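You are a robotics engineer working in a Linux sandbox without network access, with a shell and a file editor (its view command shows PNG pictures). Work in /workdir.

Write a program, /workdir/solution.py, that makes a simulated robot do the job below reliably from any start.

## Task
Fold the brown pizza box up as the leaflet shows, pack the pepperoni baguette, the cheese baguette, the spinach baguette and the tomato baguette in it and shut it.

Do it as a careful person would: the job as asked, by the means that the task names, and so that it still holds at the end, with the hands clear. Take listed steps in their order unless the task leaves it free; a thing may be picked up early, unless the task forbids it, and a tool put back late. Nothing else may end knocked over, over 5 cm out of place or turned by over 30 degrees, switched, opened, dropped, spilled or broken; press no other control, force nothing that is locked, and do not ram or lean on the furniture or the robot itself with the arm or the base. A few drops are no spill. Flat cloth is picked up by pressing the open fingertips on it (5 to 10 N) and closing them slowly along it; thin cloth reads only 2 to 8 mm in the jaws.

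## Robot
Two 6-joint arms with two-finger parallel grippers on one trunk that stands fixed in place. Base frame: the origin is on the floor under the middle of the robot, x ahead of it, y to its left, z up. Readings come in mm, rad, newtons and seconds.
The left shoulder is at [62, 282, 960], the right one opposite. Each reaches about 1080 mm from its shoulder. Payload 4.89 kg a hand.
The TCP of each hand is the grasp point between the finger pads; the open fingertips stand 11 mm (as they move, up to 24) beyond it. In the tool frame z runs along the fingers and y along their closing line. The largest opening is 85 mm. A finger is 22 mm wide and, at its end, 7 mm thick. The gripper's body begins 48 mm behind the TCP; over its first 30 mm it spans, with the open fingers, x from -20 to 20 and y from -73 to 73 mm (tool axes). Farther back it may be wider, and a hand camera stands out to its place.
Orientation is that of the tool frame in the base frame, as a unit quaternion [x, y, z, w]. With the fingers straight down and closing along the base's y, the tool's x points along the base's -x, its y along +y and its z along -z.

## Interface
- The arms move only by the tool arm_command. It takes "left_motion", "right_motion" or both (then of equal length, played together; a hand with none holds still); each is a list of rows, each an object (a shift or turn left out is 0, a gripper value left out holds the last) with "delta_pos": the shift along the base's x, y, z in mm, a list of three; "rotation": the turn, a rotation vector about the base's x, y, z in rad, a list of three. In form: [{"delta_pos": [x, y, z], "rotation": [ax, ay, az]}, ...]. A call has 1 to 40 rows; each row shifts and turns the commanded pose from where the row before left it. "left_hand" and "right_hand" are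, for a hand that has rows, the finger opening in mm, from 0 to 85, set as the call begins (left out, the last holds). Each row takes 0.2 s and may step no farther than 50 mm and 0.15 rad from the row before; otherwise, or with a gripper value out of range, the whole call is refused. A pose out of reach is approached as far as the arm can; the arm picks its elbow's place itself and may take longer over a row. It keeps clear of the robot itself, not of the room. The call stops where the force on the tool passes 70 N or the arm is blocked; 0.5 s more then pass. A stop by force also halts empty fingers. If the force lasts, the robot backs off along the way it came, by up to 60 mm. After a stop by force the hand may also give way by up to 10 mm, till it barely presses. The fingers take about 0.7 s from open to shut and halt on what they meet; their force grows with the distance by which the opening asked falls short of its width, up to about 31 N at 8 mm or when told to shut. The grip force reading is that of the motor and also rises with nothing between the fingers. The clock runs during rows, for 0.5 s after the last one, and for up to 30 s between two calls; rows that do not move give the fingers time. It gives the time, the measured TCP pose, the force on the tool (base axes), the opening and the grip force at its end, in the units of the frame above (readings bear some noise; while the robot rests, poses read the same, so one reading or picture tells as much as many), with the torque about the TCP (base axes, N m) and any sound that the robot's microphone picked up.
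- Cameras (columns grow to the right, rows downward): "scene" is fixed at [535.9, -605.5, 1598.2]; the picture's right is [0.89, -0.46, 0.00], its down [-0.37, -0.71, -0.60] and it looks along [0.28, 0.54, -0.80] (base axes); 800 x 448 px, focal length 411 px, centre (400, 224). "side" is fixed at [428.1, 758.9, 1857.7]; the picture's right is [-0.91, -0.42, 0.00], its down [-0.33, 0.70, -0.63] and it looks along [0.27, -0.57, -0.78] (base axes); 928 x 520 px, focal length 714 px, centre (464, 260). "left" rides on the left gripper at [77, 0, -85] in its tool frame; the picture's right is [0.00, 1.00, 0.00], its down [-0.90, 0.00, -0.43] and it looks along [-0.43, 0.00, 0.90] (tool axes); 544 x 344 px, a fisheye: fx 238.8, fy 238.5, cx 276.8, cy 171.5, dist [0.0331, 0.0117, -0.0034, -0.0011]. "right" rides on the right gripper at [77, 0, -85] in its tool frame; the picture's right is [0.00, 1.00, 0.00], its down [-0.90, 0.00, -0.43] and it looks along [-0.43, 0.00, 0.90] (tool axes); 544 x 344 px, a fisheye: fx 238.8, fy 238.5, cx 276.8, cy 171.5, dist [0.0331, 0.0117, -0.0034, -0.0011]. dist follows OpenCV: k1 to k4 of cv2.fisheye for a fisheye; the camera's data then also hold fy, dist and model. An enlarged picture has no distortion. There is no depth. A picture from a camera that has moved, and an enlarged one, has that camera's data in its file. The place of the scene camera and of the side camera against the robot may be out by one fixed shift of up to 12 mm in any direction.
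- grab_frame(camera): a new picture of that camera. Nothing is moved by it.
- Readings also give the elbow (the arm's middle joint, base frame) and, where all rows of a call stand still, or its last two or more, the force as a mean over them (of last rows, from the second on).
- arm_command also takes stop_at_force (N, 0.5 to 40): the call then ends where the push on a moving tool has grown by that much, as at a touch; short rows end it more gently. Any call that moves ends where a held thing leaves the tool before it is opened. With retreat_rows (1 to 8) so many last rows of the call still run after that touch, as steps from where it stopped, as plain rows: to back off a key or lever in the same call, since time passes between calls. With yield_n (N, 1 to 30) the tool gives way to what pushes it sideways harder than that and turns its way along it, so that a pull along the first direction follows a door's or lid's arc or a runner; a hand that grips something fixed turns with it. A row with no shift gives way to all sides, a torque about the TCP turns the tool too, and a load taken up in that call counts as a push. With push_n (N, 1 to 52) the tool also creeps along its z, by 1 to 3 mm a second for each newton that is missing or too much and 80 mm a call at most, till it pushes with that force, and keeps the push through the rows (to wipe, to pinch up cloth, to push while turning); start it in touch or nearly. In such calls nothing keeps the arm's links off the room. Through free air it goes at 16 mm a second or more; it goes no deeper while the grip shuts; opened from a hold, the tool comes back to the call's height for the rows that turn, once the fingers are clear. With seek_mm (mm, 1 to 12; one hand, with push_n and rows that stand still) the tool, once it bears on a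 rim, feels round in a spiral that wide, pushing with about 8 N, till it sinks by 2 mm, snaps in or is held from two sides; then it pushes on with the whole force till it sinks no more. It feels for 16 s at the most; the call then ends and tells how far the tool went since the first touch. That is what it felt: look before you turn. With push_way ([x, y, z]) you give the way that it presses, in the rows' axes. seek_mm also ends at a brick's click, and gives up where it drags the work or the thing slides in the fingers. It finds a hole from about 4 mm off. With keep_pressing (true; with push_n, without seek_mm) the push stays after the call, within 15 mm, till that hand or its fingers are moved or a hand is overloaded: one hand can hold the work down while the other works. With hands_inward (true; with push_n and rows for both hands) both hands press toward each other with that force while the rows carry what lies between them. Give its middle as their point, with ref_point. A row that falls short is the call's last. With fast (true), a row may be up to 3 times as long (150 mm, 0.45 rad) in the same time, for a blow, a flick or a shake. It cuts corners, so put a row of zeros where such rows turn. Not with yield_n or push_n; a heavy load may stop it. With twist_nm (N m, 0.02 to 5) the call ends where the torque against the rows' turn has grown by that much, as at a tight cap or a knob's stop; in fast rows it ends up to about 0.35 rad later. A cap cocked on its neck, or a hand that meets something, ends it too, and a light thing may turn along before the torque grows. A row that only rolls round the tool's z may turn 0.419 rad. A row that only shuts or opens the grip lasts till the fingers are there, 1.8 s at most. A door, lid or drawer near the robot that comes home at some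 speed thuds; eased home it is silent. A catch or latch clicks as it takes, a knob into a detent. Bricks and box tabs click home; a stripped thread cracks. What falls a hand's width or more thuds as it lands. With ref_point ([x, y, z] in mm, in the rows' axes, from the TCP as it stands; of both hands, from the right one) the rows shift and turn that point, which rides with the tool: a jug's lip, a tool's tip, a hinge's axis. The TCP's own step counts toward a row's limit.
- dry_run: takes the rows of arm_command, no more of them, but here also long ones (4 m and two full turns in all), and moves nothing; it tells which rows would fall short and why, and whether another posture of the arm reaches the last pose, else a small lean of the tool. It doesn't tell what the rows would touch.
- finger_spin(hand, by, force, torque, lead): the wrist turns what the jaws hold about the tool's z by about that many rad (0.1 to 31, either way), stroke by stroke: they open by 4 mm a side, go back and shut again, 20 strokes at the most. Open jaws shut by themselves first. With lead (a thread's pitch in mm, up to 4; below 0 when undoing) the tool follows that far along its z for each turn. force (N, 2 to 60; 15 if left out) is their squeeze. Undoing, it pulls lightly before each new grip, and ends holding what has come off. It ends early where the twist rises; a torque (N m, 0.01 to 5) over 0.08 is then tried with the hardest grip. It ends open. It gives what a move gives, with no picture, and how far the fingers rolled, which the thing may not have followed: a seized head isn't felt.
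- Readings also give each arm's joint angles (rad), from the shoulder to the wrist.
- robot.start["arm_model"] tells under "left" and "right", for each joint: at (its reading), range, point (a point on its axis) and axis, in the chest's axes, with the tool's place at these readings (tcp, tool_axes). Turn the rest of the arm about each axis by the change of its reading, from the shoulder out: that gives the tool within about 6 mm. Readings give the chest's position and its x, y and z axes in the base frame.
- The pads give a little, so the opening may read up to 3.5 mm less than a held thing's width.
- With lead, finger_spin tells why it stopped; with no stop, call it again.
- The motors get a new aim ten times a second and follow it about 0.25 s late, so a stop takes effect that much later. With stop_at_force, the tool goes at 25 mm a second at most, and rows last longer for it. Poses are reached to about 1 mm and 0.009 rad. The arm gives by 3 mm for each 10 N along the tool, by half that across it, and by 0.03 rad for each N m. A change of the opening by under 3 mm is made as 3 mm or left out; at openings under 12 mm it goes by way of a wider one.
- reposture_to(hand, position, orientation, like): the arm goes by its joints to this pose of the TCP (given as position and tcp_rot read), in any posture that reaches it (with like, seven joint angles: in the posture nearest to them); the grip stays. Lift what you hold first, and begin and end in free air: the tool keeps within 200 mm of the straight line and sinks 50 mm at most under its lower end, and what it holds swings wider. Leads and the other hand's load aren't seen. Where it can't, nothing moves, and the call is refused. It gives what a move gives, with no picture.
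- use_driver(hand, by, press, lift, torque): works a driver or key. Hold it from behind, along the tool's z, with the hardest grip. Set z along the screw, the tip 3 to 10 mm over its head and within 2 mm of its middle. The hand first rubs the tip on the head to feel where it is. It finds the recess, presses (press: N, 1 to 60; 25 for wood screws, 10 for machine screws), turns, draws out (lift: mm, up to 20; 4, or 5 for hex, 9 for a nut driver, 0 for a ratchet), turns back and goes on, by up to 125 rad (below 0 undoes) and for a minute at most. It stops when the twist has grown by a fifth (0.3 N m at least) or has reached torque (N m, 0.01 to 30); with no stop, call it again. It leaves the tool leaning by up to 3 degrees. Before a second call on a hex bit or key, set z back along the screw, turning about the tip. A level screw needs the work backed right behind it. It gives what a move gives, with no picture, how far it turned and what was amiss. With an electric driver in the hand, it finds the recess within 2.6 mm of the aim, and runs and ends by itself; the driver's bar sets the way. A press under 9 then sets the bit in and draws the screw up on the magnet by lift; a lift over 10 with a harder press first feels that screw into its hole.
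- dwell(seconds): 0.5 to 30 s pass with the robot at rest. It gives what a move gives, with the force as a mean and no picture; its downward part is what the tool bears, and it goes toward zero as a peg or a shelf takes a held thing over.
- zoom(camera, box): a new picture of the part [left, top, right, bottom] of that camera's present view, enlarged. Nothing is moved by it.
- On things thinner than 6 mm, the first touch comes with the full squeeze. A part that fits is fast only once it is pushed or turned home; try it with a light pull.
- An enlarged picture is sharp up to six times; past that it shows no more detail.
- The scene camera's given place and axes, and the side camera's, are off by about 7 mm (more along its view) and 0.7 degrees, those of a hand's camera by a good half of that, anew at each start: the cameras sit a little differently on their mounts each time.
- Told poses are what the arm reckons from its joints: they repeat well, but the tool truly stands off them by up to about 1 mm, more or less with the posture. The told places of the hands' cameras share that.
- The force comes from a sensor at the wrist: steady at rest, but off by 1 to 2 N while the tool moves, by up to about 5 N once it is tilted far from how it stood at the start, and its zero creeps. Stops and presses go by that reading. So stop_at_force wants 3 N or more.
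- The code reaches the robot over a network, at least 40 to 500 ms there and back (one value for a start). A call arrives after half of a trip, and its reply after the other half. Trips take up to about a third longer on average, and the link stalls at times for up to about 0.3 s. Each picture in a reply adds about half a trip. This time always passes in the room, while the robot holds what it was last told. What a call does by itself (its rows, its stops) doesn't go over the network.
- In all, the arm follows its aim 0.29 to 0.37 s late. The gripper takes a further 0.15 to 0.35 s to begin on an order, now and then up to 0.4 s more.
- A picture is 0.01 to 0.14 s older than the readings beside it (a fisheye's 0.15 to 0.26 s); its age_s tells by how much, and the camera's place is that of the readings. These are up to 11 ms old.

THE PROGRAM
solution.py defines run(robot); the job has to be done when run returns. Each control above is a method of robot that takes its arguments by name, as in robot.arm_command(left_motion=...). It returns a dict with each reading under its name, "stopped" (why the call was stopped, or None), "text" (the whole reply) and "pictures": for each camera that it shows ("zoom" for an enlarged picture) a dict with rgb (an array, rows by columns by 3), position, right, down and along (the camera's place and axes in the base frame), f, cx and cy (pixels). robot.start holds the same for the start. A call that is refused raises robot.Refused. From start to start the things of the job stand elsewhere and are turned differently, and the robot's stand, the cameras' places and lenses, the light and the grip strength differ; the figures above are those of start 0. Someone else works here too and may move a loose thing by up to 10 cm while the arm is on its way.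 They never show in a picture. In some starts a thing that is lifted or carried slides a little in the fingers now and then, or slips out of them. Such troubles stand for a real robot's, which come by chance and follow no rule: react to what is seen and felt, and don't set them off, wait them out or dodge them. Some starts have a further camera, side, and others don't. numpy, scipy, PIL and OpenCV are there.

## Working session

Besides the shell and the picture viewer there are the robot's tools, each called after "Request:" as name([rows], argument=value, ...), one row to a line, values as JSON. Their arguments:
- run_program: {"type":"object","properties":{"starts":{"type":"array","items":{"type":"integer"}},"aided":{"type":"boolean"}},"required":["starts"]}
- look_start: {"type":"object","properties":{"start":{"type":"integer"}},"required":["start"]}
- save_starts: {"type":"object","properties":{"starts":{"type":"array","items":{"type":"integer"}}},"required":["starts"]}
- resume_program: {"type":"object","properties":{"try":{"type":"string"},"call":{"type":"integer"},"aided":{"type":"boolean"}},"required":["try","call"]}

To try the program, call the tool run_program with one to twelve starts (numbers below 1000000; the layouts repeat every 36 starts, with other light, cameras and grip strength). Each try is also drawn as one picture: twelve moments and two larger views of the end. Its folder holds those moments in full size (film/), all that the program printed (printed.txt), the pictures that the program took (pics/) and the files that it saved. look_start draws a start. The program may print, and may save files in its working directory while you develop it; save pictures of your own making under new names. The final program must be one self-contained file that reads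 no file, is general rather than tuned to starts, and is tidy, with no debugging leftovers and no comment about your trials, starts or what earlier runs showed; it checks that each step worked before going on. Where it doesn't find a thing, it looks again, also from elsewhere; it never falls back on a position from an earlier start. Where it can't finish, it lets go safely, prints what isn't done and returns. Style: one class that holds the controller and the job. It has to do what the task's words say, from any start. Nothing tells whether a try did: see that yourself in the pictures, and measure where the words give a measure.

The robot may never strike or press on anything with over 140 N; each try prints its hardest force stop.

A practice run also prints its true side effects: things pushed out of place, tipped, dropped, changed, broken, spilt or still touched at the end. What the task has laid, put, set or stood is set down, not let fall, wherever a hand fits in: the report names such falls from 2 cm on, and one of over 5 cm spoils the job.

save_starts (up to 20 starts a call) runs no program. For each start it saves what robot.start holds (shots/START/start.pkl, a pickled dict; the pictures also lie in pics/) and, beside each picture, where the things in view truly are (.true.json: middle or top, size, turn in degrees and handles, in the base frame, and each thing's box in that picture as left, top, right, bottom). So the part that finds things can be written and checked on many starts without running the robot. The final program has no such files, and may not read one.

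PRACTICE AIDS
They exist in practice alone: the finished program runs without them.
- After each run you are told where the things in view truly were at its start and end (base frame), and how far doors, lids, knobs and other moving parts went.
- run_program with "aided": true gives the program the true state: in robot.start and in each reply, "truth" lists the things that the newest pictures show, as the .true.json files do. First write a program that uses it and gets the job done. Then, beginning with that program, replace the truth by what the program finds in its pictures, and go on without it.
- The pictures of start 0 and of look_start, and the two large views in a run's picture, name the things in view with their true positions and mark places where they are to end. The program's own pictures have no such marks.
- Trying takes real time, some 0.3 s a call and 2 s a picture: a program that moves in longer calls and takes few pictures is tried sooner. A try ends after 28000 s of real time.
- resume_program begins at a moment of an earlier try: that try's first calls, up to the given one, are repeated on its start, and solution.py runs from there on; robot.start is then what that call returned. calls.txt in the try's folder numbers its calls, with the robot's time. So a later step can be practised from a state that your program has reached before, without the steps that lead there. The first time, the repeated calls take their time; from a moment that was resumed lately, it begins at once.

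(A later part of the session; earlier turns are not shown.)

```bash
cd /workdir && cat src/h_pack.py src/y_job.py src/z_run.py src/f_paths.py
```

```text
    # ------------------------------------------------------------------ packing

    def seek(self, kind):
        """Find the baguette with this topping among those that are still to be packed."""
        kinds = [name for name, _, _ in PACKING[len(self.packed):]]
        board, found = self.local((self.board.mean(0), np.eye(3)))[0], []
        for spot, height in ((board, 200), (board, 300), (board / 2, 300), (0 * board, 200)):
            self.overlook('left', (*spot[:2], height), -EX, 85)
            for one in self.find_baguettes(self.look('left'), self.world((vec(*spot[:2], BOARD_TOP + 12), np.eye(3)))[0], 330):
                if not self.is_packed(one[0]) and all(np.linalg.norm(one[0] - other[0]) > 30 for other in found):
                    found.append(one)
            if len(found) >= len(kinds):
                chosen = max(itertools.permutations(found[:len(kinds)]), key=lambda order: sum(one[2][name] for one, name in zip(order, kinds)))
                return chosen[kinds.index(kind)][:2]
        if not found:
            raise Unfinished(f'the {kind} baguette was not found')
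        return found[0][:2]

    def is_packed(self, middle):
        x, y, _ = self.local((middle, np.eye(3)))[0]
        return abs(y) < 40 and any(abs(x - place) < 25 for place in self.packed)

    def choose_grip(self, middle, way, slot):
        """The easiest grip on a baguette (base frame): the poses for taking it and for setting it down, and the opening."""
        on_board = cv2.pointPolygonTest(self.board[:, :2].astype(np.float32), tuple(middle[:2]), True) > -10
        middle, axes = self.local((vec(*middle[:2], TABLE + BOARD_TOP * on_board), np.eye(3)))
        ways = []
        for grip, end, side, camera in itertools.product(GRIPS, (1, -1), (1, -1), (-1, 1)):
            take = self.grip_pose(middle, end * axes @ way, grip, side, camera)
            put = self.grip_pose(vec(slot, -3, CARD + 3), EY, (*grip[:3], 0), side, camera)
            if side == 1 or grip[2]:
                ways.append([take, put, shifted(take, 75 * UP), shifted(put, 75 * UP)])
        take, put, *_ = ways[self.ease('left', ways, self.place[None], ample=12, cost=0.2).argmax()]
        return take, put, min(62 + 50 * abs(take[1][:, 1] @ axes @ way), 85)

    def take(self, kind, slot):
        """Grip a baguette and lift it; tell the pose for setting it down, or None."""
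        for _ in range(3):
            middle, way = self.seek(kind)
            first = self.choose_grip(middle, way, slot)[0]
            self.fly('left', shifted(first, 75 * UP), 85, rest=3)
            near = [one for one in self.find_baguettes(self.look('left'), middle, 100) if np.linalg.norm(one[0] - middle) < 20]
            if near:
                break
        else:
            return None
        take, put, opening = self.choose_grip(*near[0][:2], slot)
        if np.abs(first[1] - take[1]).max() > 0.15:
            self.fly('left', shifted(take, 75 * UP))
        self.follow('left', [shifted(take, 26 * UP)], opening, rest=0)
        if not self.follow('left', [take], stop_at_force=6) or not 36 < self.grip('left', 0) < 54:
            self.grip('left', opening)
            self.follow('left', [shifted(take, 75 * UP)])
            return None
        self.follow('left', [shifted(take, 68 * UP)], step=20, rest=3)
        return put if self.opening('left') > 36 else None

    def set_down(self, put):
        """Lower a baguette into the box, shifting it away from whatever it meets on the way; tell where the hand ends."""
        for _ in range(5):
            self.follow('left', [put], stop_at_force=5)
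            position, axes = self.local(self.pose('left'))
            if position[2] < put[0][2] + 9:
                break
            torques = []
            for lift in (-3, 5):
                self.follow('left', [(position + lift * UP, axes)], rest=3)
                torques.append(vec(*self.reply['left_ft_torque']) @ box_frame(self.place)[1])
            away = np.cross(torques[0] - torques[1], UP)
            put = shifted(put, unit(away + 1e-9) * (4, 11, 0))
            self.follow('left', [(vec(*put[0][:2], position[2] + 5), axes)])
        return position, axes

    def pack_one(self, kind, slot, place):
        """Set a baguette down in the box, and push it aside to leave room for the fingers that bring the next."""
        put = self.take(kind, slot)
        if put is None:
            return False
        corners = vec(slot, -3, CARD + 3) + list(itertools.product((-27, 27), (-72, 72), (0, 24)))
        self.hover('left', shifted(put, 70 * UP), load=(corners - put[0]) @ put[1])
        if self.opening('left') < 36:
            return False
        put = self.set_down(put)
        self.grip('left', self.opening('left') + 6)
        self.follow('left', [shifted(put, 75 * UP)], step=20, rest=0)
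        if place != slot:
            out, axes = np.sign(place - slot), self.easiest('left', self.packing_ways())[0][1]
            start, end = slot - 41 * out, place - 34.5 * out
            self.fly('left', tool_pose((start, -3, 75), axes), 0)
            if self.follow('left', [tool_pose((start, -3, 7), axes)], stop_at_force=6):
                self.follow('left', [tool_pose((end, -3, 7), axes)], step=5)
            self.follow('left', [tool_pose((end - 6 * out, -3, z), axes) for z in (9, 90)], rest=0)
        if self.food_at(place) > 0.3:
            self.packed.append(place)
        return place in self.packed

    def food_at(self, place):
        """Look into the box; tell what share of a baguette's place there shows food."""
        self.overlook('left', (0, -25, 130), EY, 85)
        self.locate('left')
        view, (origin, axes) = self.look('left'), box_frame(self.place)
        grid = vec(place, -3, 21) + np.arange(-50, 51, 2.0)[:, None, None] * EY + np.arange(-14, 15, 2.0)[:, None] * EX
        return self.food(view, origin + grid @ axes.T).mean()

    def pack(self):
        self.stint = None
        self.rise('left', 130)
        self.park('right')
        self.make_room(self.shut_stint(), [('left', self.packing_ways())])
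        for kind, slot, place in PACKING:
            self.persist(None, f'the {kind} baguette is not in the box', self.pack_one, kind, slot, place)

    # ------------------------------------------------------------------ shutting

    def tuck_pose(self, rise, flap, away=1.7):
        """The shut fingertips on the flap's outer face, with the lid at this angle over the box."""
        crease, along, _ = self.lid_frame(90, 90 - rise)
        _, out, normal = self.lid_frame(90, 90 - rise + flap)
        _, y, z = crease + 163.3 * along + 32 * out - away * normal
        return self.nudge_pose(y + 2, z, 28)

    def lower_lid(self):
        """The right hand brings the lid down, with the left one first as a stop and then tucking the flap in."""
            self.drive({'left': map(self.world, left), 'right': map(self.world, right)})

        self.fly('left', self.nudge_pose(135, 135, 35), 0)
        back, lid = self.check_lid()
        self.outcomes = [SHUT, *({'back': b, 'lid': l, 'flap': f} for b, l, f in ((88, 85, 25), (80, 70, 60), (55, 55, 60), (45, 30, 55)))]
        self.follow('left', [self.nudge_pose(*pose) for pose in ((130, 120, 45), (100, 42, 45), (90, 42, 45))])
        self.fly('right', self.lid_push_pose(back, lid, 240, 55, 50), 76, rest=0)
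        self.follow('right', [self.lid_push_pose(back, lid, 150, 55, 30)], rest=0)
        self.follow('right', [self.lid_push_pose(*angles, 150) for angles in np.linspace((back, lid), (72, max(lid, 18)), 9)])
        self.follow('right', [self.lid_push_pose(angle, max(lid, 20), height) for angle, height in ((78, 110), (84, 80), (90, 70))], step=15)
        self.follow('right', [self.straddle_pose(rise) for rise in np.linspace(min(65, 85 - lid), 21, 18)])
        self.follow('left', [self.nudge_pose(135, 60, 45), self.nudge_pose(135, 135, 35), self.tuck_pose(22, 54, 14)])
        self.follow('left', [self.tuck_pose(22, flap) for flap in np.linspace(54, 112, 9)])
        together([self.nudge_pose(72, z, 28) for z in np.linspace(82, 66, 7)], [self.straddle_pose(rise) for rise in np.linspace(18, 8, 7)])
        self.follow('left', [self.nudge_pose(*pose) for pose in ((100, 80, 28), (100, 120, 20), (55, 120, 10))])
        together([self.nudge_pose(55, z, 10) for z in np.linspace(85, 58, 7)], [self.straddle_pose(rise) for rise in np.linspace(8, 1, 7)])
        self.wait(6)
        pressed = self.force('left')[2]
        self.follow('right', [self.lid_push_pose(90, 90, 55, 10, 30), self.lid_push_pose(90, 90, -60, 20, 200)], rest=0)
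        self.follow('left', [self.nudge_pose(55, 170, 10)], rest=0)
        self.park('right')
        self.overlook('left', (0, -20, 200), EY, 85)
        self.locate('left')
        return pressed < 12 and self.folds['back'] + self.folds['lid'] > 174 and self.folds['flap'] > 60

    def shut(self):
        """Step 8 of the leaflet."""
        self.persist(None, 'the lid is not shut', self.lower_lid)
        self.park('left')

    # ------------------------------------------------------------------ the job

    def stages(self):
        return [(self.survey, 'finding the blank'), (self.calibrate_hands, 'measuring the blank'),
                (self.fold_sides, 'the sides'), (self.fold_ears, 'the ears'), (self.fold_front, 'the front wall'),
                (self.fold_back, 'the back wall'), (self.fold_lid, "the lid's wings and flap"),
                (self.pack, 'packing the baguettes'), (self.shut, 'shutting the box')]

    def run(self):
        stages = self.stages()
        while stages:
            try:
                stages[0][0]()
            except (Unfinished, self.robot.Refused) as trouble:
                print(f'Stopped: {trouble}. Not done: ' + ', '.join(name for _, name in stages) + '.')
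                self.let_go()
                return
            stages.pop(0)
        print('The box is folded, packed and shut.')


def run(robot):
    PizzaBoxJob(robot).run()
    # ------------------------------------------------------------------ the hands' paths, in the box frame

    @staticmethod
    def hold_ways(hand, y, turns=(0, 22, 44)):
        """Both fingertips on the base, the hand leaning away from the other one."""
        aways = [(angle, turn(UP, SIDE[hand] * angle) @ EY * SIDE[hand]) for angle in turns]
        return [[tool_pose((0.8 * angle, y, height), leaning(away, 35, -away), fingertip(50)) for height in (110, 20, -3)]
                for angle, away in aways]

    @staticmethod
    def carry_ways(hand):
        """The right hand's fingers astride the near side, or the left hand's astride the front wall."""
        x, y, along = (0, 83, -EX) if hand == 'left' else (-120, -10, -EY)
        return [[tool_pose((x, y, height), leaning(along, lean, along)) for height in (130, 22 + lean / 5)] for lean in (0, 12, 24)]

    @staticmethod
    def lifter(out, camera_side, opening):
        """Axes and working pad of an open hand that takes a flat panel by the edge that faces out."""
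        axes = leaning(out, np.degrees(5 / opening), camera_side)
        return axes, pad_toward(out, axes, opening)

    def side_pose(self, x, angle, short=0, lap=0):
        """The pad at the edge of a side that stands at this angle, so far short of it and so far down its face."""
        reach = (53 - short, max(53 - 0.3 * short - lap / max(sin(angle), 1e-3), 0)) if angle <= 90 else (53 - lap, 53 - lap)
        return tool_pose((x * (119 + reach[0] * cos(angle)), -20, reach[1] * sin(angle)), *self.lifter(x * EX, -EY, 85))

    @staticmethod
    def ear_ways(x, y):
        """The shut fingers sweep low round an ear's crease.  They never lean toward it: pushed at its top, it jams."""
        ways, back = [], 3 - 3 * x
        for along in (8, 16, 24, 30):
            axes = tool_axes(vec(sin(back), -y * sin(along), -cos(back) * cos(along)), y * EY)
            sweep = [tool_pose((x * (119.8 - 46 * sin(a) + 14 * cos(a)), y * (83.2 + 46 * cos(a) + 14 * sin(a)), 16), axes)
                     for a in np.arange(-35, 136, 8.5)]
            ways.append([shifted(sweep[0], 85 * UP), *sweep, *sweep[-2:9:-2], shifted(sweep[11], 85 * UP)])
        return ways

    def front_pose(self, angle, radius):
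        """The pad at the far edge of the front wall's three panels, seen from their crease."""
        return tool_pose((0, 86.5 + radius * cos(angle), radius * sin(angle)), *self.lifter(EY, -EX, 50))

    @staticmethod
    def roll_in_pose(y, z, lean, opening):
        """The open hand that rolls the inner wall over with the pad that is farther in."""
        axes = leaning(EY, lean, -EX)
        return tool_pose((0, y, z), axes, pad_toward(-EY, axes, opening))

    @staticmethod
    def lid_frame(back, lid):
        """The middle of the lid's crease, the way along the lid from it, and the normal of the lid's inner face."""
        along = [vec(0, -cos(angle), sin(angle)) for angle in (back, back + lid, back + lid + 90)]
        return vec(0, -86.5, 1.5) + 53.2 * along[0], along[1], along[2]

    def flap_pose(self, back, lid, flap=0, depth=26):
        """The fingers on both faces of the lid's flap, so deep over its edge."""
        crease, along, _ = self.lid_frame(back, lid)
        out = self.lid_frame(back, lid + flap)[1]
        return tool_pose(crease + 163.3 * along + (42.6 - depth) * out, tool_axes(-out, -EX))

    def fork_pose(self, x, back, lid, wing, height=120):
        """The fingers, coming down along the lid, on both faces of a wing."""
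        crease, along, normal = self.lid_frame(back, lid)
        out = x * EX * cos(wing) + normal * sin(wing)
        return tool_pose(crease + x * 114.6 * EX + height * along + 33 * out, tool_axes(-along, -x * out))

    def squeeze_pose(self, x, back, lid, inset, height, opening, swing, away=0):
        """One pad behind the lid and the other swung round to press a wing onto the lid's inner face."""
        crease, along, normal = self.lid_frame(back, lid)
        fingers, across = -(along * cos(35) + x * EX * sin(35)), x * EX * cos(35) - along * sin(35)
        span, sideways = across * cos(swing) + normal * sin(swing), normal * cos(swing) - across * sin(swing)
        point = crease + x * EX * (114.6 - inset) + height * along - 1.5 * normal - 10 * sideways + opening / 2 * span - away * fingers
        return tool_pose(point, tool_axes(fingers, x * sideways), fingertip(opening))

    @staticmethod
    def nudge_pose(y, z, lean):
        """The corner of the shut fingertips at a point before the box, the hand leaning away from it."""
        return tool_pose((0, y, z), leaning(EY, lean, EY), vec(-9, 0, 23.5))

    def lid_push_pose(self, back, lid, height, lean=55, away=2):
        """The open hand's leading pad on the lid's outer face."""
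        crease, along, normal = self.lid_frame(back, lid)
        axes = leaning(-EY, lean, -EX)
        return tool_pose(crease + height * along - away * normal, axes, pad_toward(EY, axes, 76))

    def straddle_pose(self, rise):
        """One pad keeps the back wall upright while the other holds the lid down at this angle over the box."""
        along, normal = vec(cos(rise), sin(rise)), vec(-sin(rise), cos(rise))
        gap = vec(1.7, 9.7) + 0.5 * normal
        height = np.sqrt((gap @ along) ** 2 - gap @ gap + 76 ** 2) - gap @ along
        lean = np.degrees(np.arctan2(*(gap + height * along)[::-1]))
        return self.lid_push_pose(90, 90 - rise, height, min(lean, 55), 0.5)

    @staticmethod
    def grip_pose(middle, way, grip, side, camera):
        """The fingers round a baguette whose underside has this middle, leaning to one end and to one side."""
        offset, along, across, skew = grip
        lengthwise = turn(UP, side * skew) @ way
        back = unit(UP + np.tan(np.radians(along)) * lengthwise + side * np.tan(np.radians(across)) * np.cross(UP, lengthwise))
        point = middle + offset * way + (5 + 8 * sin(along) + 24 * sin(across)) * UP
        return tool_pose(point, tool_axes(-back, camera * lengthwise), fingertip(46))

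    # A stint: the hand that holds the box down, its ways to do so, and for each task of the other hand the possible ways.

    def ear_tasks(self, y):
        return [[[way[k] for k in (0, 1, 11, 21, -1)] for way in self.ear_ways(x, y)] for x in (1, -1)]

    def side_stint(self, x):
        side = [shifted(self.side_pose(x, 0), 110 * UP), self.side_pose(x, 0), self.side_pose(x, 150)]
        return 'left', self.hold_ways('left', 50), [[side]] + (self.ear_tasks(-1) if x > 0 else [])

    def front_stint(self):
        wall = [self.front_pose(0, 116), self.front_pose(115, 76), self.roll_in_pose(178, 62, 20, 58), self.roll_in_pose(76, 11, 0, 12)]
        return 'right', self.hold_ways('right', -55, (0, 20, -20)), [[wall]] + self.ear_tasks(1)

    def back_stint(self):
        path = [tool_pose((0, -352, 100), *self.lifter(-EY, -EX, 85))] + [self.flap_pose(back, 22) for back in (13, 50, 91)]
        return 'left', self.hold_ways('left', 10), [[path + [self.flap_pose(55, 12, 0, -30)]]]

    def wing_stint(self, x):
        path = [self.fork_pose(x, 50, 12, wing) for wing in np.linspace(0, 115, 9)] + [self.fork_pose(x, 40, 11, 0, 230)]
        path += [self.squeeze_pose(x, 58, 11, swing / 2, 135, 44, swing) for swing in np.linspace(30, 90, 5)]
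        path += [self.squeeze_pose(x, *pose) for pose in ((26, 11, 15, 140, 64, 30, 100), (26, 11, 15, 140, 64, 30), (38, 11, 30, 128, 64, 90, 110))]
        return 'left', self.hold_ways('left', -5), [[path]]

    def flap_stint(self):
        path = [self.flap_pose(40, 11, *pose) for pose in ((0, -40), (0, 26), (32, 26), (64, 26), (96, 26), (55, -40))]
        return 'left', self.hold_ways('left', 15), [[path]]

    def packing_ways(self):
        return [[self.grip_pose(vec(x, -3, z), EY, GRIPS[0], 1, camera) for x in (-55, 55) for z in (3, 100)] for camera in (1, -1)]

    def shut_stint(self):
        path = [self.lid_push_pose(39, 15, 240, 55, 50), self.lid_push_pose(39, 15, 150, 55, 30), self.straddle_pose(50), self.straddle_pose(1)]
        return 'left', [[self.nudge_pose(*pose) for pose in ((135, 135, 35), (90, 42, 45), (55, 120, 10), (72, 66, 28))]], [[path]]
```

```bash
cd /workdir && cat src/c_vision.py; cat build.py; cat t17.py; cat an.sh; cat ed.py; cat off.py
```

```text
    # ------------------------------------------------------------------ seeing the box

    def develop(self, hand, picture):
        """A view: the picture with its brightness and its likeness to card, and the camera's told data."""
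        rgb = picture['rgb'].astype(np.float32)
        log = np.log(rgb + 6)
        grey = rgb.mean(2)
        if hand not in self.cast:
            neutral = (grey > 60) & (rgb.max(2) < 245)
            self.cast[hand] = np.median((log - log.mean(2, keepdims=True))[neutral], axis=0)
        log -= self.cast[hand]
        warmth = log[..., 0] - log[..., 2]
        card = np.clip(warmth / 0.55, -0.2, 1.1)
        card[cv2.blur(grey, (3, 3)) < 42] = np.nan
        cam = {'position': np.array(picture['position'], float), 'dist': list(picture['dist']),
               'axes': np.column_stack([picture[k] for k in ('right', 'down', 'along')]),
               'focal': vec(picture['f'], picture['fy']), 'centre': vec(picture['cx'], picture['cy']) - 0.5}
        return {'hand': hand, 'log': log, 'grey': grey, 'card': card, 'told': cam}

    def camera(self, view, mount=None):
        """The view's camera, corrected for how it truly sits on the hand."""
        mount = self.mount[view['hand']] if mount is None else mount
        cam = view['told']
        return dict(cam, position=cam['position'] + cam['axes'] @ mount[:3], axes=cam['axes'] @ turn(mount[3:6], 1),
                    swell=mount[6])

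    def hide_hand(self, view, pose, opening, load):
        pad, tip = opening / 2, fingertip(opening)[2]
        finger = [[(14, pad - 2, tip + 2), (14, pad + 10, tip + 2), (14, pad - 2, tip - 42), (14, pad + 17, tip - 42)],
                  [(16, pad - 2, tip - 36), (14, pad + 26, tip - 42), (20, 0, -58), (14, 66, -58)], [(32, 0, -47), (32, 42, -47), (40, 0, -70), (40, 42, -70)]]
        solids = [[(x * a, y * b, z) for x, y, z in part for a in (-1, 1)] for part in finger for b in (-1, 1)]
        hidden = np.zeros(view['card'].shape, np.uint8)
        for corners in filter(len, solids + [load]):
            points = np.concatenate([np.linspace(a, b, 6) for a, b in itertools.combinations(np.array(corners, float), 2)])
            pixels = project(self.camera(view), pose[0] + points @ pose[1].T)
            cv2.fillConvexPoly(hidden, cv2.convexHull(np.rint(pixels).astype(np.int32)), 1)
        view['hidden'] = hidden > 0
        view['card'][view['hidden']] = np.nan

    @staticmethod
    def rim(folds, step=8):
        """Points along all panels' edges in the box frame, with each edge's way, and the panel's normal and middle."""
        rows = []
        for corners, (rot, _) in zip(panel_corners(folds), panel_frames(folds).values()):
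            for a, b in zip(corners, np.roll(corners, -1, 0)):
                count = int(np.linalg.norm(b - a) / step + 0.01)
                rows += [(a + (b - a) * (k + 0.5) / count, unit(b - a), rot[:, 2], corners.mean(0)) for k in range(count)]
        return np.array(rows).transpose(1, 0, 2)

    @staticmethod
    def crossings(folds, eye, points):
        """How far along each ray from the eye, as a share of the way to its point, the first card lies."""
        nearest = np.full(len(points), np.inf)
        for name, (rot, shift) in panel_frames(folds).items():
            start, ways = (eye - shift) @ rot, (points - eye) @ rot
            outline = np.array(PANELS[name][3], float)
            sides = np.roll(outline, -1, 0) - outline
            for face in (-CARD / 2, CARD / 2):
                share = (face - start[2]) / (ways[:, 2] + 1e-9)
                off = (start[:2] + share[:, None] * ways[:, :2])[:, None] - outline
                across = sides[:, 0] * off[..., 1] - sides[:, 1] * off[..., 0]
                hit = (share > 0) & ((across >= 0).all(1) | (across <= 0).all(1))
                nearest[hit] = np.minimum(nearest[hit], share[hit])
        return nearest

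    def silhouette(self, folds, eye, step=8):
        """The box's outline as seen from the eye (box frame): which rim points, where, and the way out."""
        points, along, normal, middle = self.rim(folds, step)
        out = unit(np.cross(points - eye, along))
        out *= np.sign(((points - middle) * out).sum(1))[:, None]
        points = points + normal * np.sign((normal * out).sum(1))[:, None] * CARD / 2
        free = np.isinf(self.crossings(folds, eye, points + 2 * out)) & np.isinf(self.crossings(folds, eye, points + 9 * out))
        return free, points[free], out[free]

    def find_edges(self, view, place, folds, reach):
        """Match the box's outline to the card's edges in a view, looking so far to either side."""
        cam, (origin, axes) = self.camera(view), box_frame(place)
        free, points, out = self.silhouette(folds, (cam['position'] - origin) @ axes)
        world, out = origin + points @ axes.T, out @ axes.T
        pixel = np.linalg.norm(world - cam['position'], axis=1) / cam['focal'][0]
        steps = np.arange(-reach - 4, reach + 4.1, 0.5)
        profile = sample(view['card'], cam, world[:, None] + (pixel[:, None] * steps)[..., None] * out[:, None])
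        fall = (profile[:, :-8] - profile[:, 8:])[:, 4:-4] + 0.5 * (profile[:, :-16] - profile[:, 16:])
        score = np.nan_to_num(fall, nan=-1) * (1 - 0.3 * (steps[8:-8] / reach) ** 2)
        best = score.argmax(1)
        around = np.nan_to_num(profile)[np.arange(len(best))[:, None], best[:, None] + np.arange(2, 15)]
        drop = np.maximum(around[:, :-1] - around[:, 1:], 0) ** 2 + 1e-9
        shift = steps[best] + 1.25 + 0.5 * (drop @ np.arange(12)) / drop.sum(1)
        seen = np.isfinite(profile[:, len(steps) // 2 - 8:len(steps) // 2 + 9]).all(1)
        good = score.max(1) > 0.38
        target = project(cam, world + (pixel * shift)[:, None] * out)
        across = project(cam, world + out) - project(cam, world)
        return {'view': view, 'which': np.flatnonzero(free)[good], 'points': points[good], 'target': target[good],
                'across': (across / (across ** 2).sum(1, keepdims=True))[good], 'seen': max(seen.sum(), good.sum())}

    def misfit(self, match, place, bend=0, mount=None):
        """Distances between the matched edges and the outline of a box at that place."""
        origin, axes = box_frame(place)
        cam = self.camera(match['view'], mount)
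        pixels = project(cam, origin + (match['points'] + bend) @ axes.T)
        return ((pixels - match['target']) * match['across']).sum(1) + cam['swell'] * np.linalg.norm(match['across'], axis=1)

    def fit_box(self, views, place, folds, reaches=(14, 6, 3), doubtful=()):
        """Refine the box's place and the angles of its loose panels; also tell what share of the outline agrees."""
        place, folds = np.array(place, float), dict(folds)
        loose = [name for name in folds if name not in self.fixed]
        trust = vec(0.1, 0.1, 0.1, *(0.1 if name in doubtful else 0.4 for name in loose))
        for reach in reaches:
            matches = [self.find_edges(view, place, folds, reach) for view in views]
            if sum(len(m['points']) for m in matches) < 20:
                return place, folds, 0.0
            rim = self.rim(folds)[0]
            sway = np.array([self.rim({**folds, name: folds.get(name, 0) + 1})[0] - rim for name in loose]).reshape(-1, *rim.shape)

            def errors(x):
                bend = np.tensordot(x[3:], sway, 1)
                misfits = np.concatenate([self.misfit(m, place + x[:3], bend[m['which']]) for m in matches])
                return np.concatenate([np.sign(misfits) * reach / 3 * np.sqrt(np.log1p((3 * misfits / reach) ** 2)), trust * x])

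            fit = least_squares(errors, np.zeros(3 + len(loose)))
            place += fit.x[:3]
            folds.update({name: folds.get(name, 0) + change for name, change in zip(loose, fit.x[3:])})
        close = np.abs(fit.fun[:-len(fit.x)]) < 1.4 * reach / 3
        return place, folds, close.sum() / max(sum(m['seen'] for m in matches), 40)

    def search_box(self, views, guess, folds, span, yaws):
        """The places near a guess at which the box's outline best parts card from what lies around it."""
        ticks = np.arange(-span, span + 1, 10.0)
        shifts = np.array([(x, y, 0) for x in ticks for y in ticks])
        found = []
        for yaw in guess[2] + np.asarray(yaws):
            origin, axes = box_frame((guess[0], guess[1], yaw))
            total = np.zeros(len(shifts))
            for view in views:
                cam = self.camera(view)
                _, points, out = self.silhouette(folds, (cam['position'] - origin) @ axes, 25)
                inside, outside = (sample(view['card'], cam, shifts[:, None] + origin + (points + k * out) @ axes.T) for k in (-12, 12))
                total += np.nan_to_num(np.clip(inside, 0, 1) - np.clip(outside, 0, 1)).mean(1)
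            found.append((total.max(), *(origin + shifts[total.argmax()])[:2], yaw))
        return [vec(*row[1:]) for row in sorted(found, reverse=True)[:3]]

    def covered(self, view, place, folds):
        """The pixels of a view that the box covers."""
        cam, (origin, axes) = self.camera(view), box_frame(place)
        drawn = np.zeros(view['card'].shape, np.uint8)
        for corners in panel_corners(folds):
            outline = np.linspace(corners, np.roll(corners, -1, 0), 10, axis=1).reshape(-1, 3)
            cv2.fillPoly(drawn, [np.rint(project(cam, origin + outline @ axes.T)).astype(np.int32)], 1)
        return drawn

    def mismatch(self, view, place, folds):
        """The number of pixels in which a view and the box's silhouette disagree."""
        return np.nansum(np.abs(self.covered(view, place, folds) - np.clip(view['card'] / 0.2 - 0.5, 0, 1)))

    def calibrate(self, views):
        """Learn how the hand cameras sit from several views of the flat blank, and where that lies."""
        spread = np.tile([4, 4, 5, 0.4, 0.4, 0.4, 0.5], 2)
        for reach in (10, 4, 3):
            matches = [self.find_edges(view, self.place, {}, reach) for view in views]

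            def errors(x):
                mounts = dict(zip(HANDS, x[3:].reshape(2, 7)))
                return np.concatenate([0.3 * self.misfit(m, x[:3], 0, mounts[m['view']['hand']]) for m in matches] + [0.4 * x[3:] / spread])

            x = least_squares(errors, np.concatenate([self.place, *(self.mount[h] for h in HANDS)]), loss='soft_l1', f_scale=0.5).x
            self.place, self.mount = x[:3], dict(zip(HANDS, x[3:].reshape(2, 7)))

"""build.py [final] | [last=stage] [first=stage] [from=RUN:state] [v=tag,tag] [vh=left] [va=front,top] [custom=file]"""
import sys,glob,pickle,base64
a=dict(x.split('=',1) if '=' in x else (x,1) for x in sys.argv[1:])
src=''.join(open(f).read() for f in sorted(glob.glob('src/[a-y]_*.py')))
if 'final' in a: src+=open('src/z_run.py').read()
else:
    st='';c0=0
    if 'from' in a:
        r,n=a['from'].split(':'); d=glob.glob(f'runs/{r}*')[0]; c0,s=pickle.load(open(d+'/states.pkl','rb'))[n]; st=base64.b64encode(pickle.dumps(s)).decode(); print('resume',d,c0)
        a.setdefault('first',n)
    src+=f"FIRST={a.get('first')!r}; LAST={a.get('last')!r}; STATE={st!r}; CALL0={c0}; VERBOSE={a['v'].split(',') if 'v' in a else None!r}; VH={a.get('vh','left,right').split(',')!r}; VA={a.get('va','').split(',')!r}; EXTRA=('baguettes','packed'); CUSTOM={open(a['custom']).read() if 'custom' in a else ''!r}\n"+open('dev.py').read()
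compile(src,'s','exec'); open('solution.py','w').write(src); print(len(src.split('\n')),'lines')
from rv import *
tiles=[]
for a in sys.argv[1:]:
    run,i=a.split(':'); R=records(run); r=R[int(i)]; j,v=job_of(r); st=pickle.load(open(glob.glob(f'runs/{run}*')[0]+'/states.pkl','rb'))['end'][1]; j.edge=st['edge']; j.board=st['board']
    im=r['pic']['rgb'][:,:,::-1].copy(); found=j.find_baguettes(v,j.board.mean(0)+12*UP,330)
    for m,w,s in found:
        p=project(j.camera(v),np.array([m-65*w,m+65*w])).astype(int); cv2.line(im,tuple(p[0]),tuple(p[1]),(0,255,255),1)
        print(a,m[:2].round(),{k[:3]:round(float(x),2) for k,x in s.items()})
    tiles.append(im)
cv2.imwrite('v/a.png',np.hstack(tiles))
# anomalies only
n=$(ls runs | tail -1 | cut -c1-3); for r in runs/${1:-$n}*; do echo "== $r lock:$(awk '/heard: click/{c=$1} / lock_front ok/{print c-$1-12}' $r/log.txt | tr '\n' ' ') plans:$(grep -c -- '->' $r/log.txt)"; sed 's/  */ /g; s/\[ /[/g; s/\. / /g; s/\.\]/]/g' $r/log.txt | grep -v ' ok \| done t=\|heard: click, click\|plan .* m=\(1[5-9]\|[2-9][0-9]\) ' | cut -c1-${W:-190}; done
def sub(f,a,b,n=1):
    f=f if '.' in f else __import__('glob').glob(f'/workdir/src/{f}_*.py')[0]
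    s=open(f).read(); assert a in s,(f,a[:60]); open(f,'w').write(s.replace(a,b) if n==0 else s.replace(a,b,n))
def cut(f,a,b,new):
    f=f if '.' in f else __import__('glob').glob(f'/workdir/src/{f}_*.py')[0]
    s=open(f).read(); i=s.index(a); k=s.index(b,i) if b else len(s); open(f,'w').write(s[:i]+new+s[k:])
import pickle,glob,time,sys,numpy as np,os
np.set_printoptions(precision=2,suppress=True,linewidth=200)
def load(parts=None):
    fs=sorted(glob.glob('src/[b-y]_*.py')); src=open('src/a_head.py').read()
    if not any('b_' in f for f in fs): src+='class PizzaBoxJob:\n'
    src+=''.join(open(f).read() for f in fs); g={}; exec(compile(src,'sol','exec'),g); return g
G=load(); globals().update({k:v for k,v in G.items() if not k.startswith('__')})
def blank_job():
    j=PizzaBoxJob.__new__(PizzaBoxJob); j.cast={}; j.mount={h:np.zeros(7) for h in HANDS}; j.folds={}; j.fixed=set(); j.base={'left':vec(60,420,960),'right':vec(60,-420,960)}; return j
def true_place(T):
    L={'right side':(-119,0),'left side':(119,0),'back wall':(0,-86.5),'front wall':(0,86.5)}; P=[(0,0)];Q=[T['brown pizza box']['centre'][:2]]
    for k,v in L.items():
        if k in T: P.append(v); Q.append(T[k]['pivot'][:2])
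    if 'lid' in T and abs(T.get('back wall',{'now':9})['now'])<2: P.append((0,-139.7)); Q.append(T['lid']['pivot'][:2])
    if len(P)<3: return np.array([*Q[0],(T['brown pizza box']['yaw'])%360-180])
    P=np.array(P,float);Q=np.array(Q,float); p=P-P.mean(0); q=Q-Q.mean(0)
    a=np.arctan2((p[:,0]*q[:,1]-p[:,1]*q[:,0]).sum(),(p*q).sum()); B=np.array([[np.cos(a),-np.sin(a)],[np.sin(a),np.cos(a)]])
    return np.array([*(Q.mean(0)-B@P.mean(0)),np.degrees(a)])
```

```bash
cd /workdir && cat dev.py; ls runs | tail -20
```

```text
import pickle, time, traceback, base64
np.set_printoptions(precision=1,suppress=True,linewidth=250)
LOG=open('log.txt','w')
def log(*a): print(*a,file=LOG,flush=True)
NAMES={'right side':('side',-1),'left side':('side',1),'right front ear':('ear',-1,1),'left front ear':('ear',1,1),'right back ear':('ear',-1,-1),'left back ear':('ear',1,-1),
 'front wall':'front','wall top':'top','inner wall':'inner','back wall':'back','lid':'lid','lid flap':'flap','right lid wing':('wing',-1),'left lid wing':('wing',1)}
def short(k): return k if isinstance(k,str) else k[0][0]+''.join('+' if v>0 else '-' for v in k[1:])
def true_place(T):
    L={'right side':(-119,0),'left side':(119,0),'back wall':(0,-86.5),'front wall':(0,86.5)}; P=[(0,0)];Q=[T['brown pizza box']['centre'][:2]]
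    for k,v in L.items():
        if k in T: P.append(v); Q.append(T[k]['pivot'][:2])
    if len(P)<3: return np.array([*Q[0],(T['brown pizza box']['yaw'])%360-180])
    P=np.array(P,float);Q=np.array(Q,float); p=P-P.mean(0); q=Q-Q.mean(0)
    a=np.arctan2((p[:,0]*q[:,1]-p[:,1]*q[:,0]).sum(),(p*q).sum()); B=np.array([[np.cos(a),-np.sin(a)],[np.sin(a),np.cos(a)]])
    return np.array([*(Q.mean(0)-B@P.mean(0)),np.degrees(a)])
class Spy:
    def __init__(s,r): s._r=r; s.n=0
    def __getattr__(s,k):
        v=getattr(s._r,k)
        if k in ('start','Refused'): return v
        def f(**kw): r=v(**kw); s.n+=1; return r
        return f
KEEP=('fixed','cast','mount','place','folds','edge','board','obstacles')
class Dev(PizzaBoxJob):
    def __init__(s,robot):
        super().__init__(Spy(robot)); s.T={}; s.live={}; s.rec=open('rec.pkl','wb'); s.nv=0; s.tp=None; s.tag=''; s.states={}; s.share=0; s.ev=''
    def truth(s,r):
        s.live={t['name'].replace('brown pizza box ',''):t for t in r.get('truth') or [] if isinstance(t,dict)}; s.T.update(s.live)
        if 'brown pizza box' in s.live: s.tp=true_place(s.live)
    def tf(s): return {v:s.T[k]['now'] for k,v in NAMES.items() if k in s.T}
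    def ang(s): return ' '.join(f'{short(k)}={v:.0f}' for k,v in s.tf().items() if abs(v)>0.6)
    def note(s,r):
        super().note(r); s.truth(r)
        for l in r['text'].split('\n'):
            if 'heard' in l: log('   ',s.robot.n,l[:50])
            if 'out of reach' in l: log('   ',s.robot.n+CALL0,s.tag,l[:5],l[l.find('(row'):][:110],'m',[int(s.margin(h,s.pose(h)[0][None],s.pose(h)[1][None],s.balls(OTHER[h],*s.pose(OTHER[h]))[None])[0]) for h in HANDS] if s.room is not None else '')
        if r.get('stopped') and 'held thing' in r['stopped']: s.ev+=' H'
        elif r.get('stopped') and 'change' not in r['stopped']: log('   ',s.robot.n,r['stopped'][:90])
        if VERBOSE and s.place is not None and (VERBOSE is True or s.tag in VERBOSE): log('  .',s.robot.n,*[f"{h[0]} {s.spot(h,fingertip(s.opening(h)))} F{s.force(h)} o{s.opening(h)}" for h in VH],' '.join(f'{short(k)}={v:.0f}' for k,v in s.tf().items() if short(k) in VA),s.edgept())
    def edgept(s):
        if 'inner' not in VA: return ''
        t=s.tf(); al=np.cumsum([t[k] for k in ('front','top','inner')]); L=vec(53,6.7,50.3); return vec(86.5+L@cos(al),1.5+L@sin(al))
    def look(s,h,load=()):
        r=s.robot.grab_frame(camera=h); s.truth(r); p=r['pictures'][h]; s.nv+=1
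        pickle.dump(dict(i=s.nv,call=s.robot.n,tag=s.tag,hand=h,pic=dict(p,rgb=cv2.imencode('.png',p['rgb'])[1]),place=s.place,folds=dict(s.folds),mount=dict(s.mount),cast=dict(s.cast),tp=s.tp,tf=s.tf(),T=dict(s.T),pose=s.pose(h),o=s.opening(h),load=load),s.rec); s.rec.flush()
        v=s.develop(h,p); s.hide_hand(v,s.pose(h),s.opening(h),load); return v
    def fit_box(s,*a,**k):
        r=super().fit_box(*a,**k); s.share=max(s.share,r[2]); return r
    def locate(s,h,*a,**k):
        oc=s.outcomes[0]; s.share=0; m=super().locate(h,*a,**k); e=s.place-s.tp if s.tp is not None else 0
        if s.share<0.65 or m>8 or np.abs(e*np.array([1,1,3])).max()>3.5: log(f'   loc v{s.nv} {s.tag} sh={s.share:.2f} mv={m:.0f} err={e}')
        if oc: s.ev+=f' v{s.nv}:'+','.join(f"{s.folds.get(k,0):.0f}/{s.tf().get(k,np.nan):.0f}" for k in list(oc)[:3 if s.tag!='fold_side' else 1])
        return m
    def feel_edge(s,*a):
        r=super().feel_edge(*a); s.ev+=f' edge{r[0]} pre={r[1]:.1f}'; return r
    def choose_place(s,st,c,ch,b):
        t=time.time(); g=super().choose_place(st,c,ch,b); m=s.comfort(st,g[None]).max()
        if (g!=s.place).any() or m<25: log(f'  plan {s.place}->{g} v={g[:2]@s.edge[0][:2]-s.edge[1]:.0f} m={m:.0f}',[int(s.ease(h,w,g[None]).max()) for h,w in ch],f'{time.time()-t:.1f}s')
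        return g
    def bag(s):
        o,B=box_frame(s.tp if s.tp is not None else s.place); r=[]
        for k,t in s.T.items():
            if k.endswith('baguette'):
                p=(np.array(t['centre'])-o)@B
                if np.abs(p[:2]).max()<140: r.append(f"{k[:3]}{p.round()} {(t['yaw']-s.place[2])%180-90:.0f}"+(f" tilt{t['tilt']:.0f}" if t.get('tilt',0)>2 else ''))
        return ' '.join(r)
    def choose_grip(s,m,w,slot):
        r=super().choose_grip(m,w,slot); B={k:t for k,t in s.T.items() if k.endswith('baguette')}
        s.gv=f" lean={np.degrees(np.arccos(-r[0][1][2,2])):.0f} o={r[2]:.0f} m={s.ease('left',[list(r[:2])],s.place[None]).max():.0f}"
        if B:
            k=min(B,key=lambda k:np.linalg.norm(B[k]['centre'][:2]-m[:2])); e=m-B[k]['centre']
            s.gv+=f" {k[:3]} e={e@w:.0f},{e@np.cross(UP,w):.0f},{(np.degrees(np.arctan2(w[1],w[0]))-B[k]['yaw']+90)%180-90:.0f}"
        return r
    def food_at(s,p):
        s.seen=super().food_at(p); return s.seen
    def pack_one(s,*a):
        s.seen=-1; s.gv=''
        try: return super().pack_one(*a)
        finally: s.ev+=s.gv+f' seen={s.seen:.2f} '+(s.bag() if s.seen<0.3 else '')
    def set_up(s,st):
        s.tag='set_up'
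        try: super().set_up(st)
        except Blocked as e: log(f' {s.robot.n+CALL0} set_up BLOCKED {e}'[:120]); raise
    def snap(s,name):
        if name in s.states and name!='end': name+="'"
        s.states[name]=(s.robot.n+CALL0,{k:pickle.loads(pickle.dumps(getattr(s,k,None))) for k in KEEP+EXTRA}); pickle.dump(s.states,open('states.pkl','wb'))
    def persist(s,stint,what,step,*args):
        def st(*a):
            s.tag=step.__name__; s.ev=''; nm=s.tag+''.join(str(x)[:2] for x in a[:1 if s.tag=='pack_one' else 3]); s.snap(nm)
            n0=s.robot.n+CALL0
            try: r=step(*a)
            except Blocked as e: log(f' {nm} BLOCKED {e}'[:150],s.ev); raise
            log(f' {n0} {nm}','ok' if r else 'FAIL',s.ev,'' if r else s.ang()); return r
        return super().persist(stint,what,st,*args)
    def stages(s):
        out=[]
        for f,n in super().stages():
            def g(f=f):
                s.tag=f.__name__; s.snap(f.__name__); n0=s.robot.n+CALL0; f(); s.snap('end')
                log(f"{n0} {f.__name__} done t={s.reply['t']:.0f}",'err',s.place-s.tp if s.tp is not None else '',*([s.place] if f.__name__ in ('survey','shut') else []))
            out.append((g,n,f.__name__))
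        names=[o[2] for o in out]
        return [o[:2] for o in out[names.index(FIRST) if FIRST else 0:names.index(LAST)+1 if LAST else None]]
def run(robot):
    j=Dev(robot)
    try:
        if STATE:
            for k,v in pickle.loads(base64.b64decode(STATE)).items(): setattr(j,k,v)
            if j.obstacles is not None: j.map_room()
            j.truth(robot.start)
        if CUSTOM: exec(CUSTOM,dict(globals(),j=j,robot=robot))
        else: j.run()
    except Exception: log(traceback.format_exc()[-900:])
    log('end',j.robot.n+CALL0,j.ang(),j.bag() if j.place is not None else '')
063_start34
064_start34
065_start34
066_start34
067_start34
068_start34
069_start0
069_start12
069_start18
069_start27
070_start12
071_start12
072_start16
072_start2
072_start22
072_start27
072_start7
072_start9
073_start16
074_start16
```

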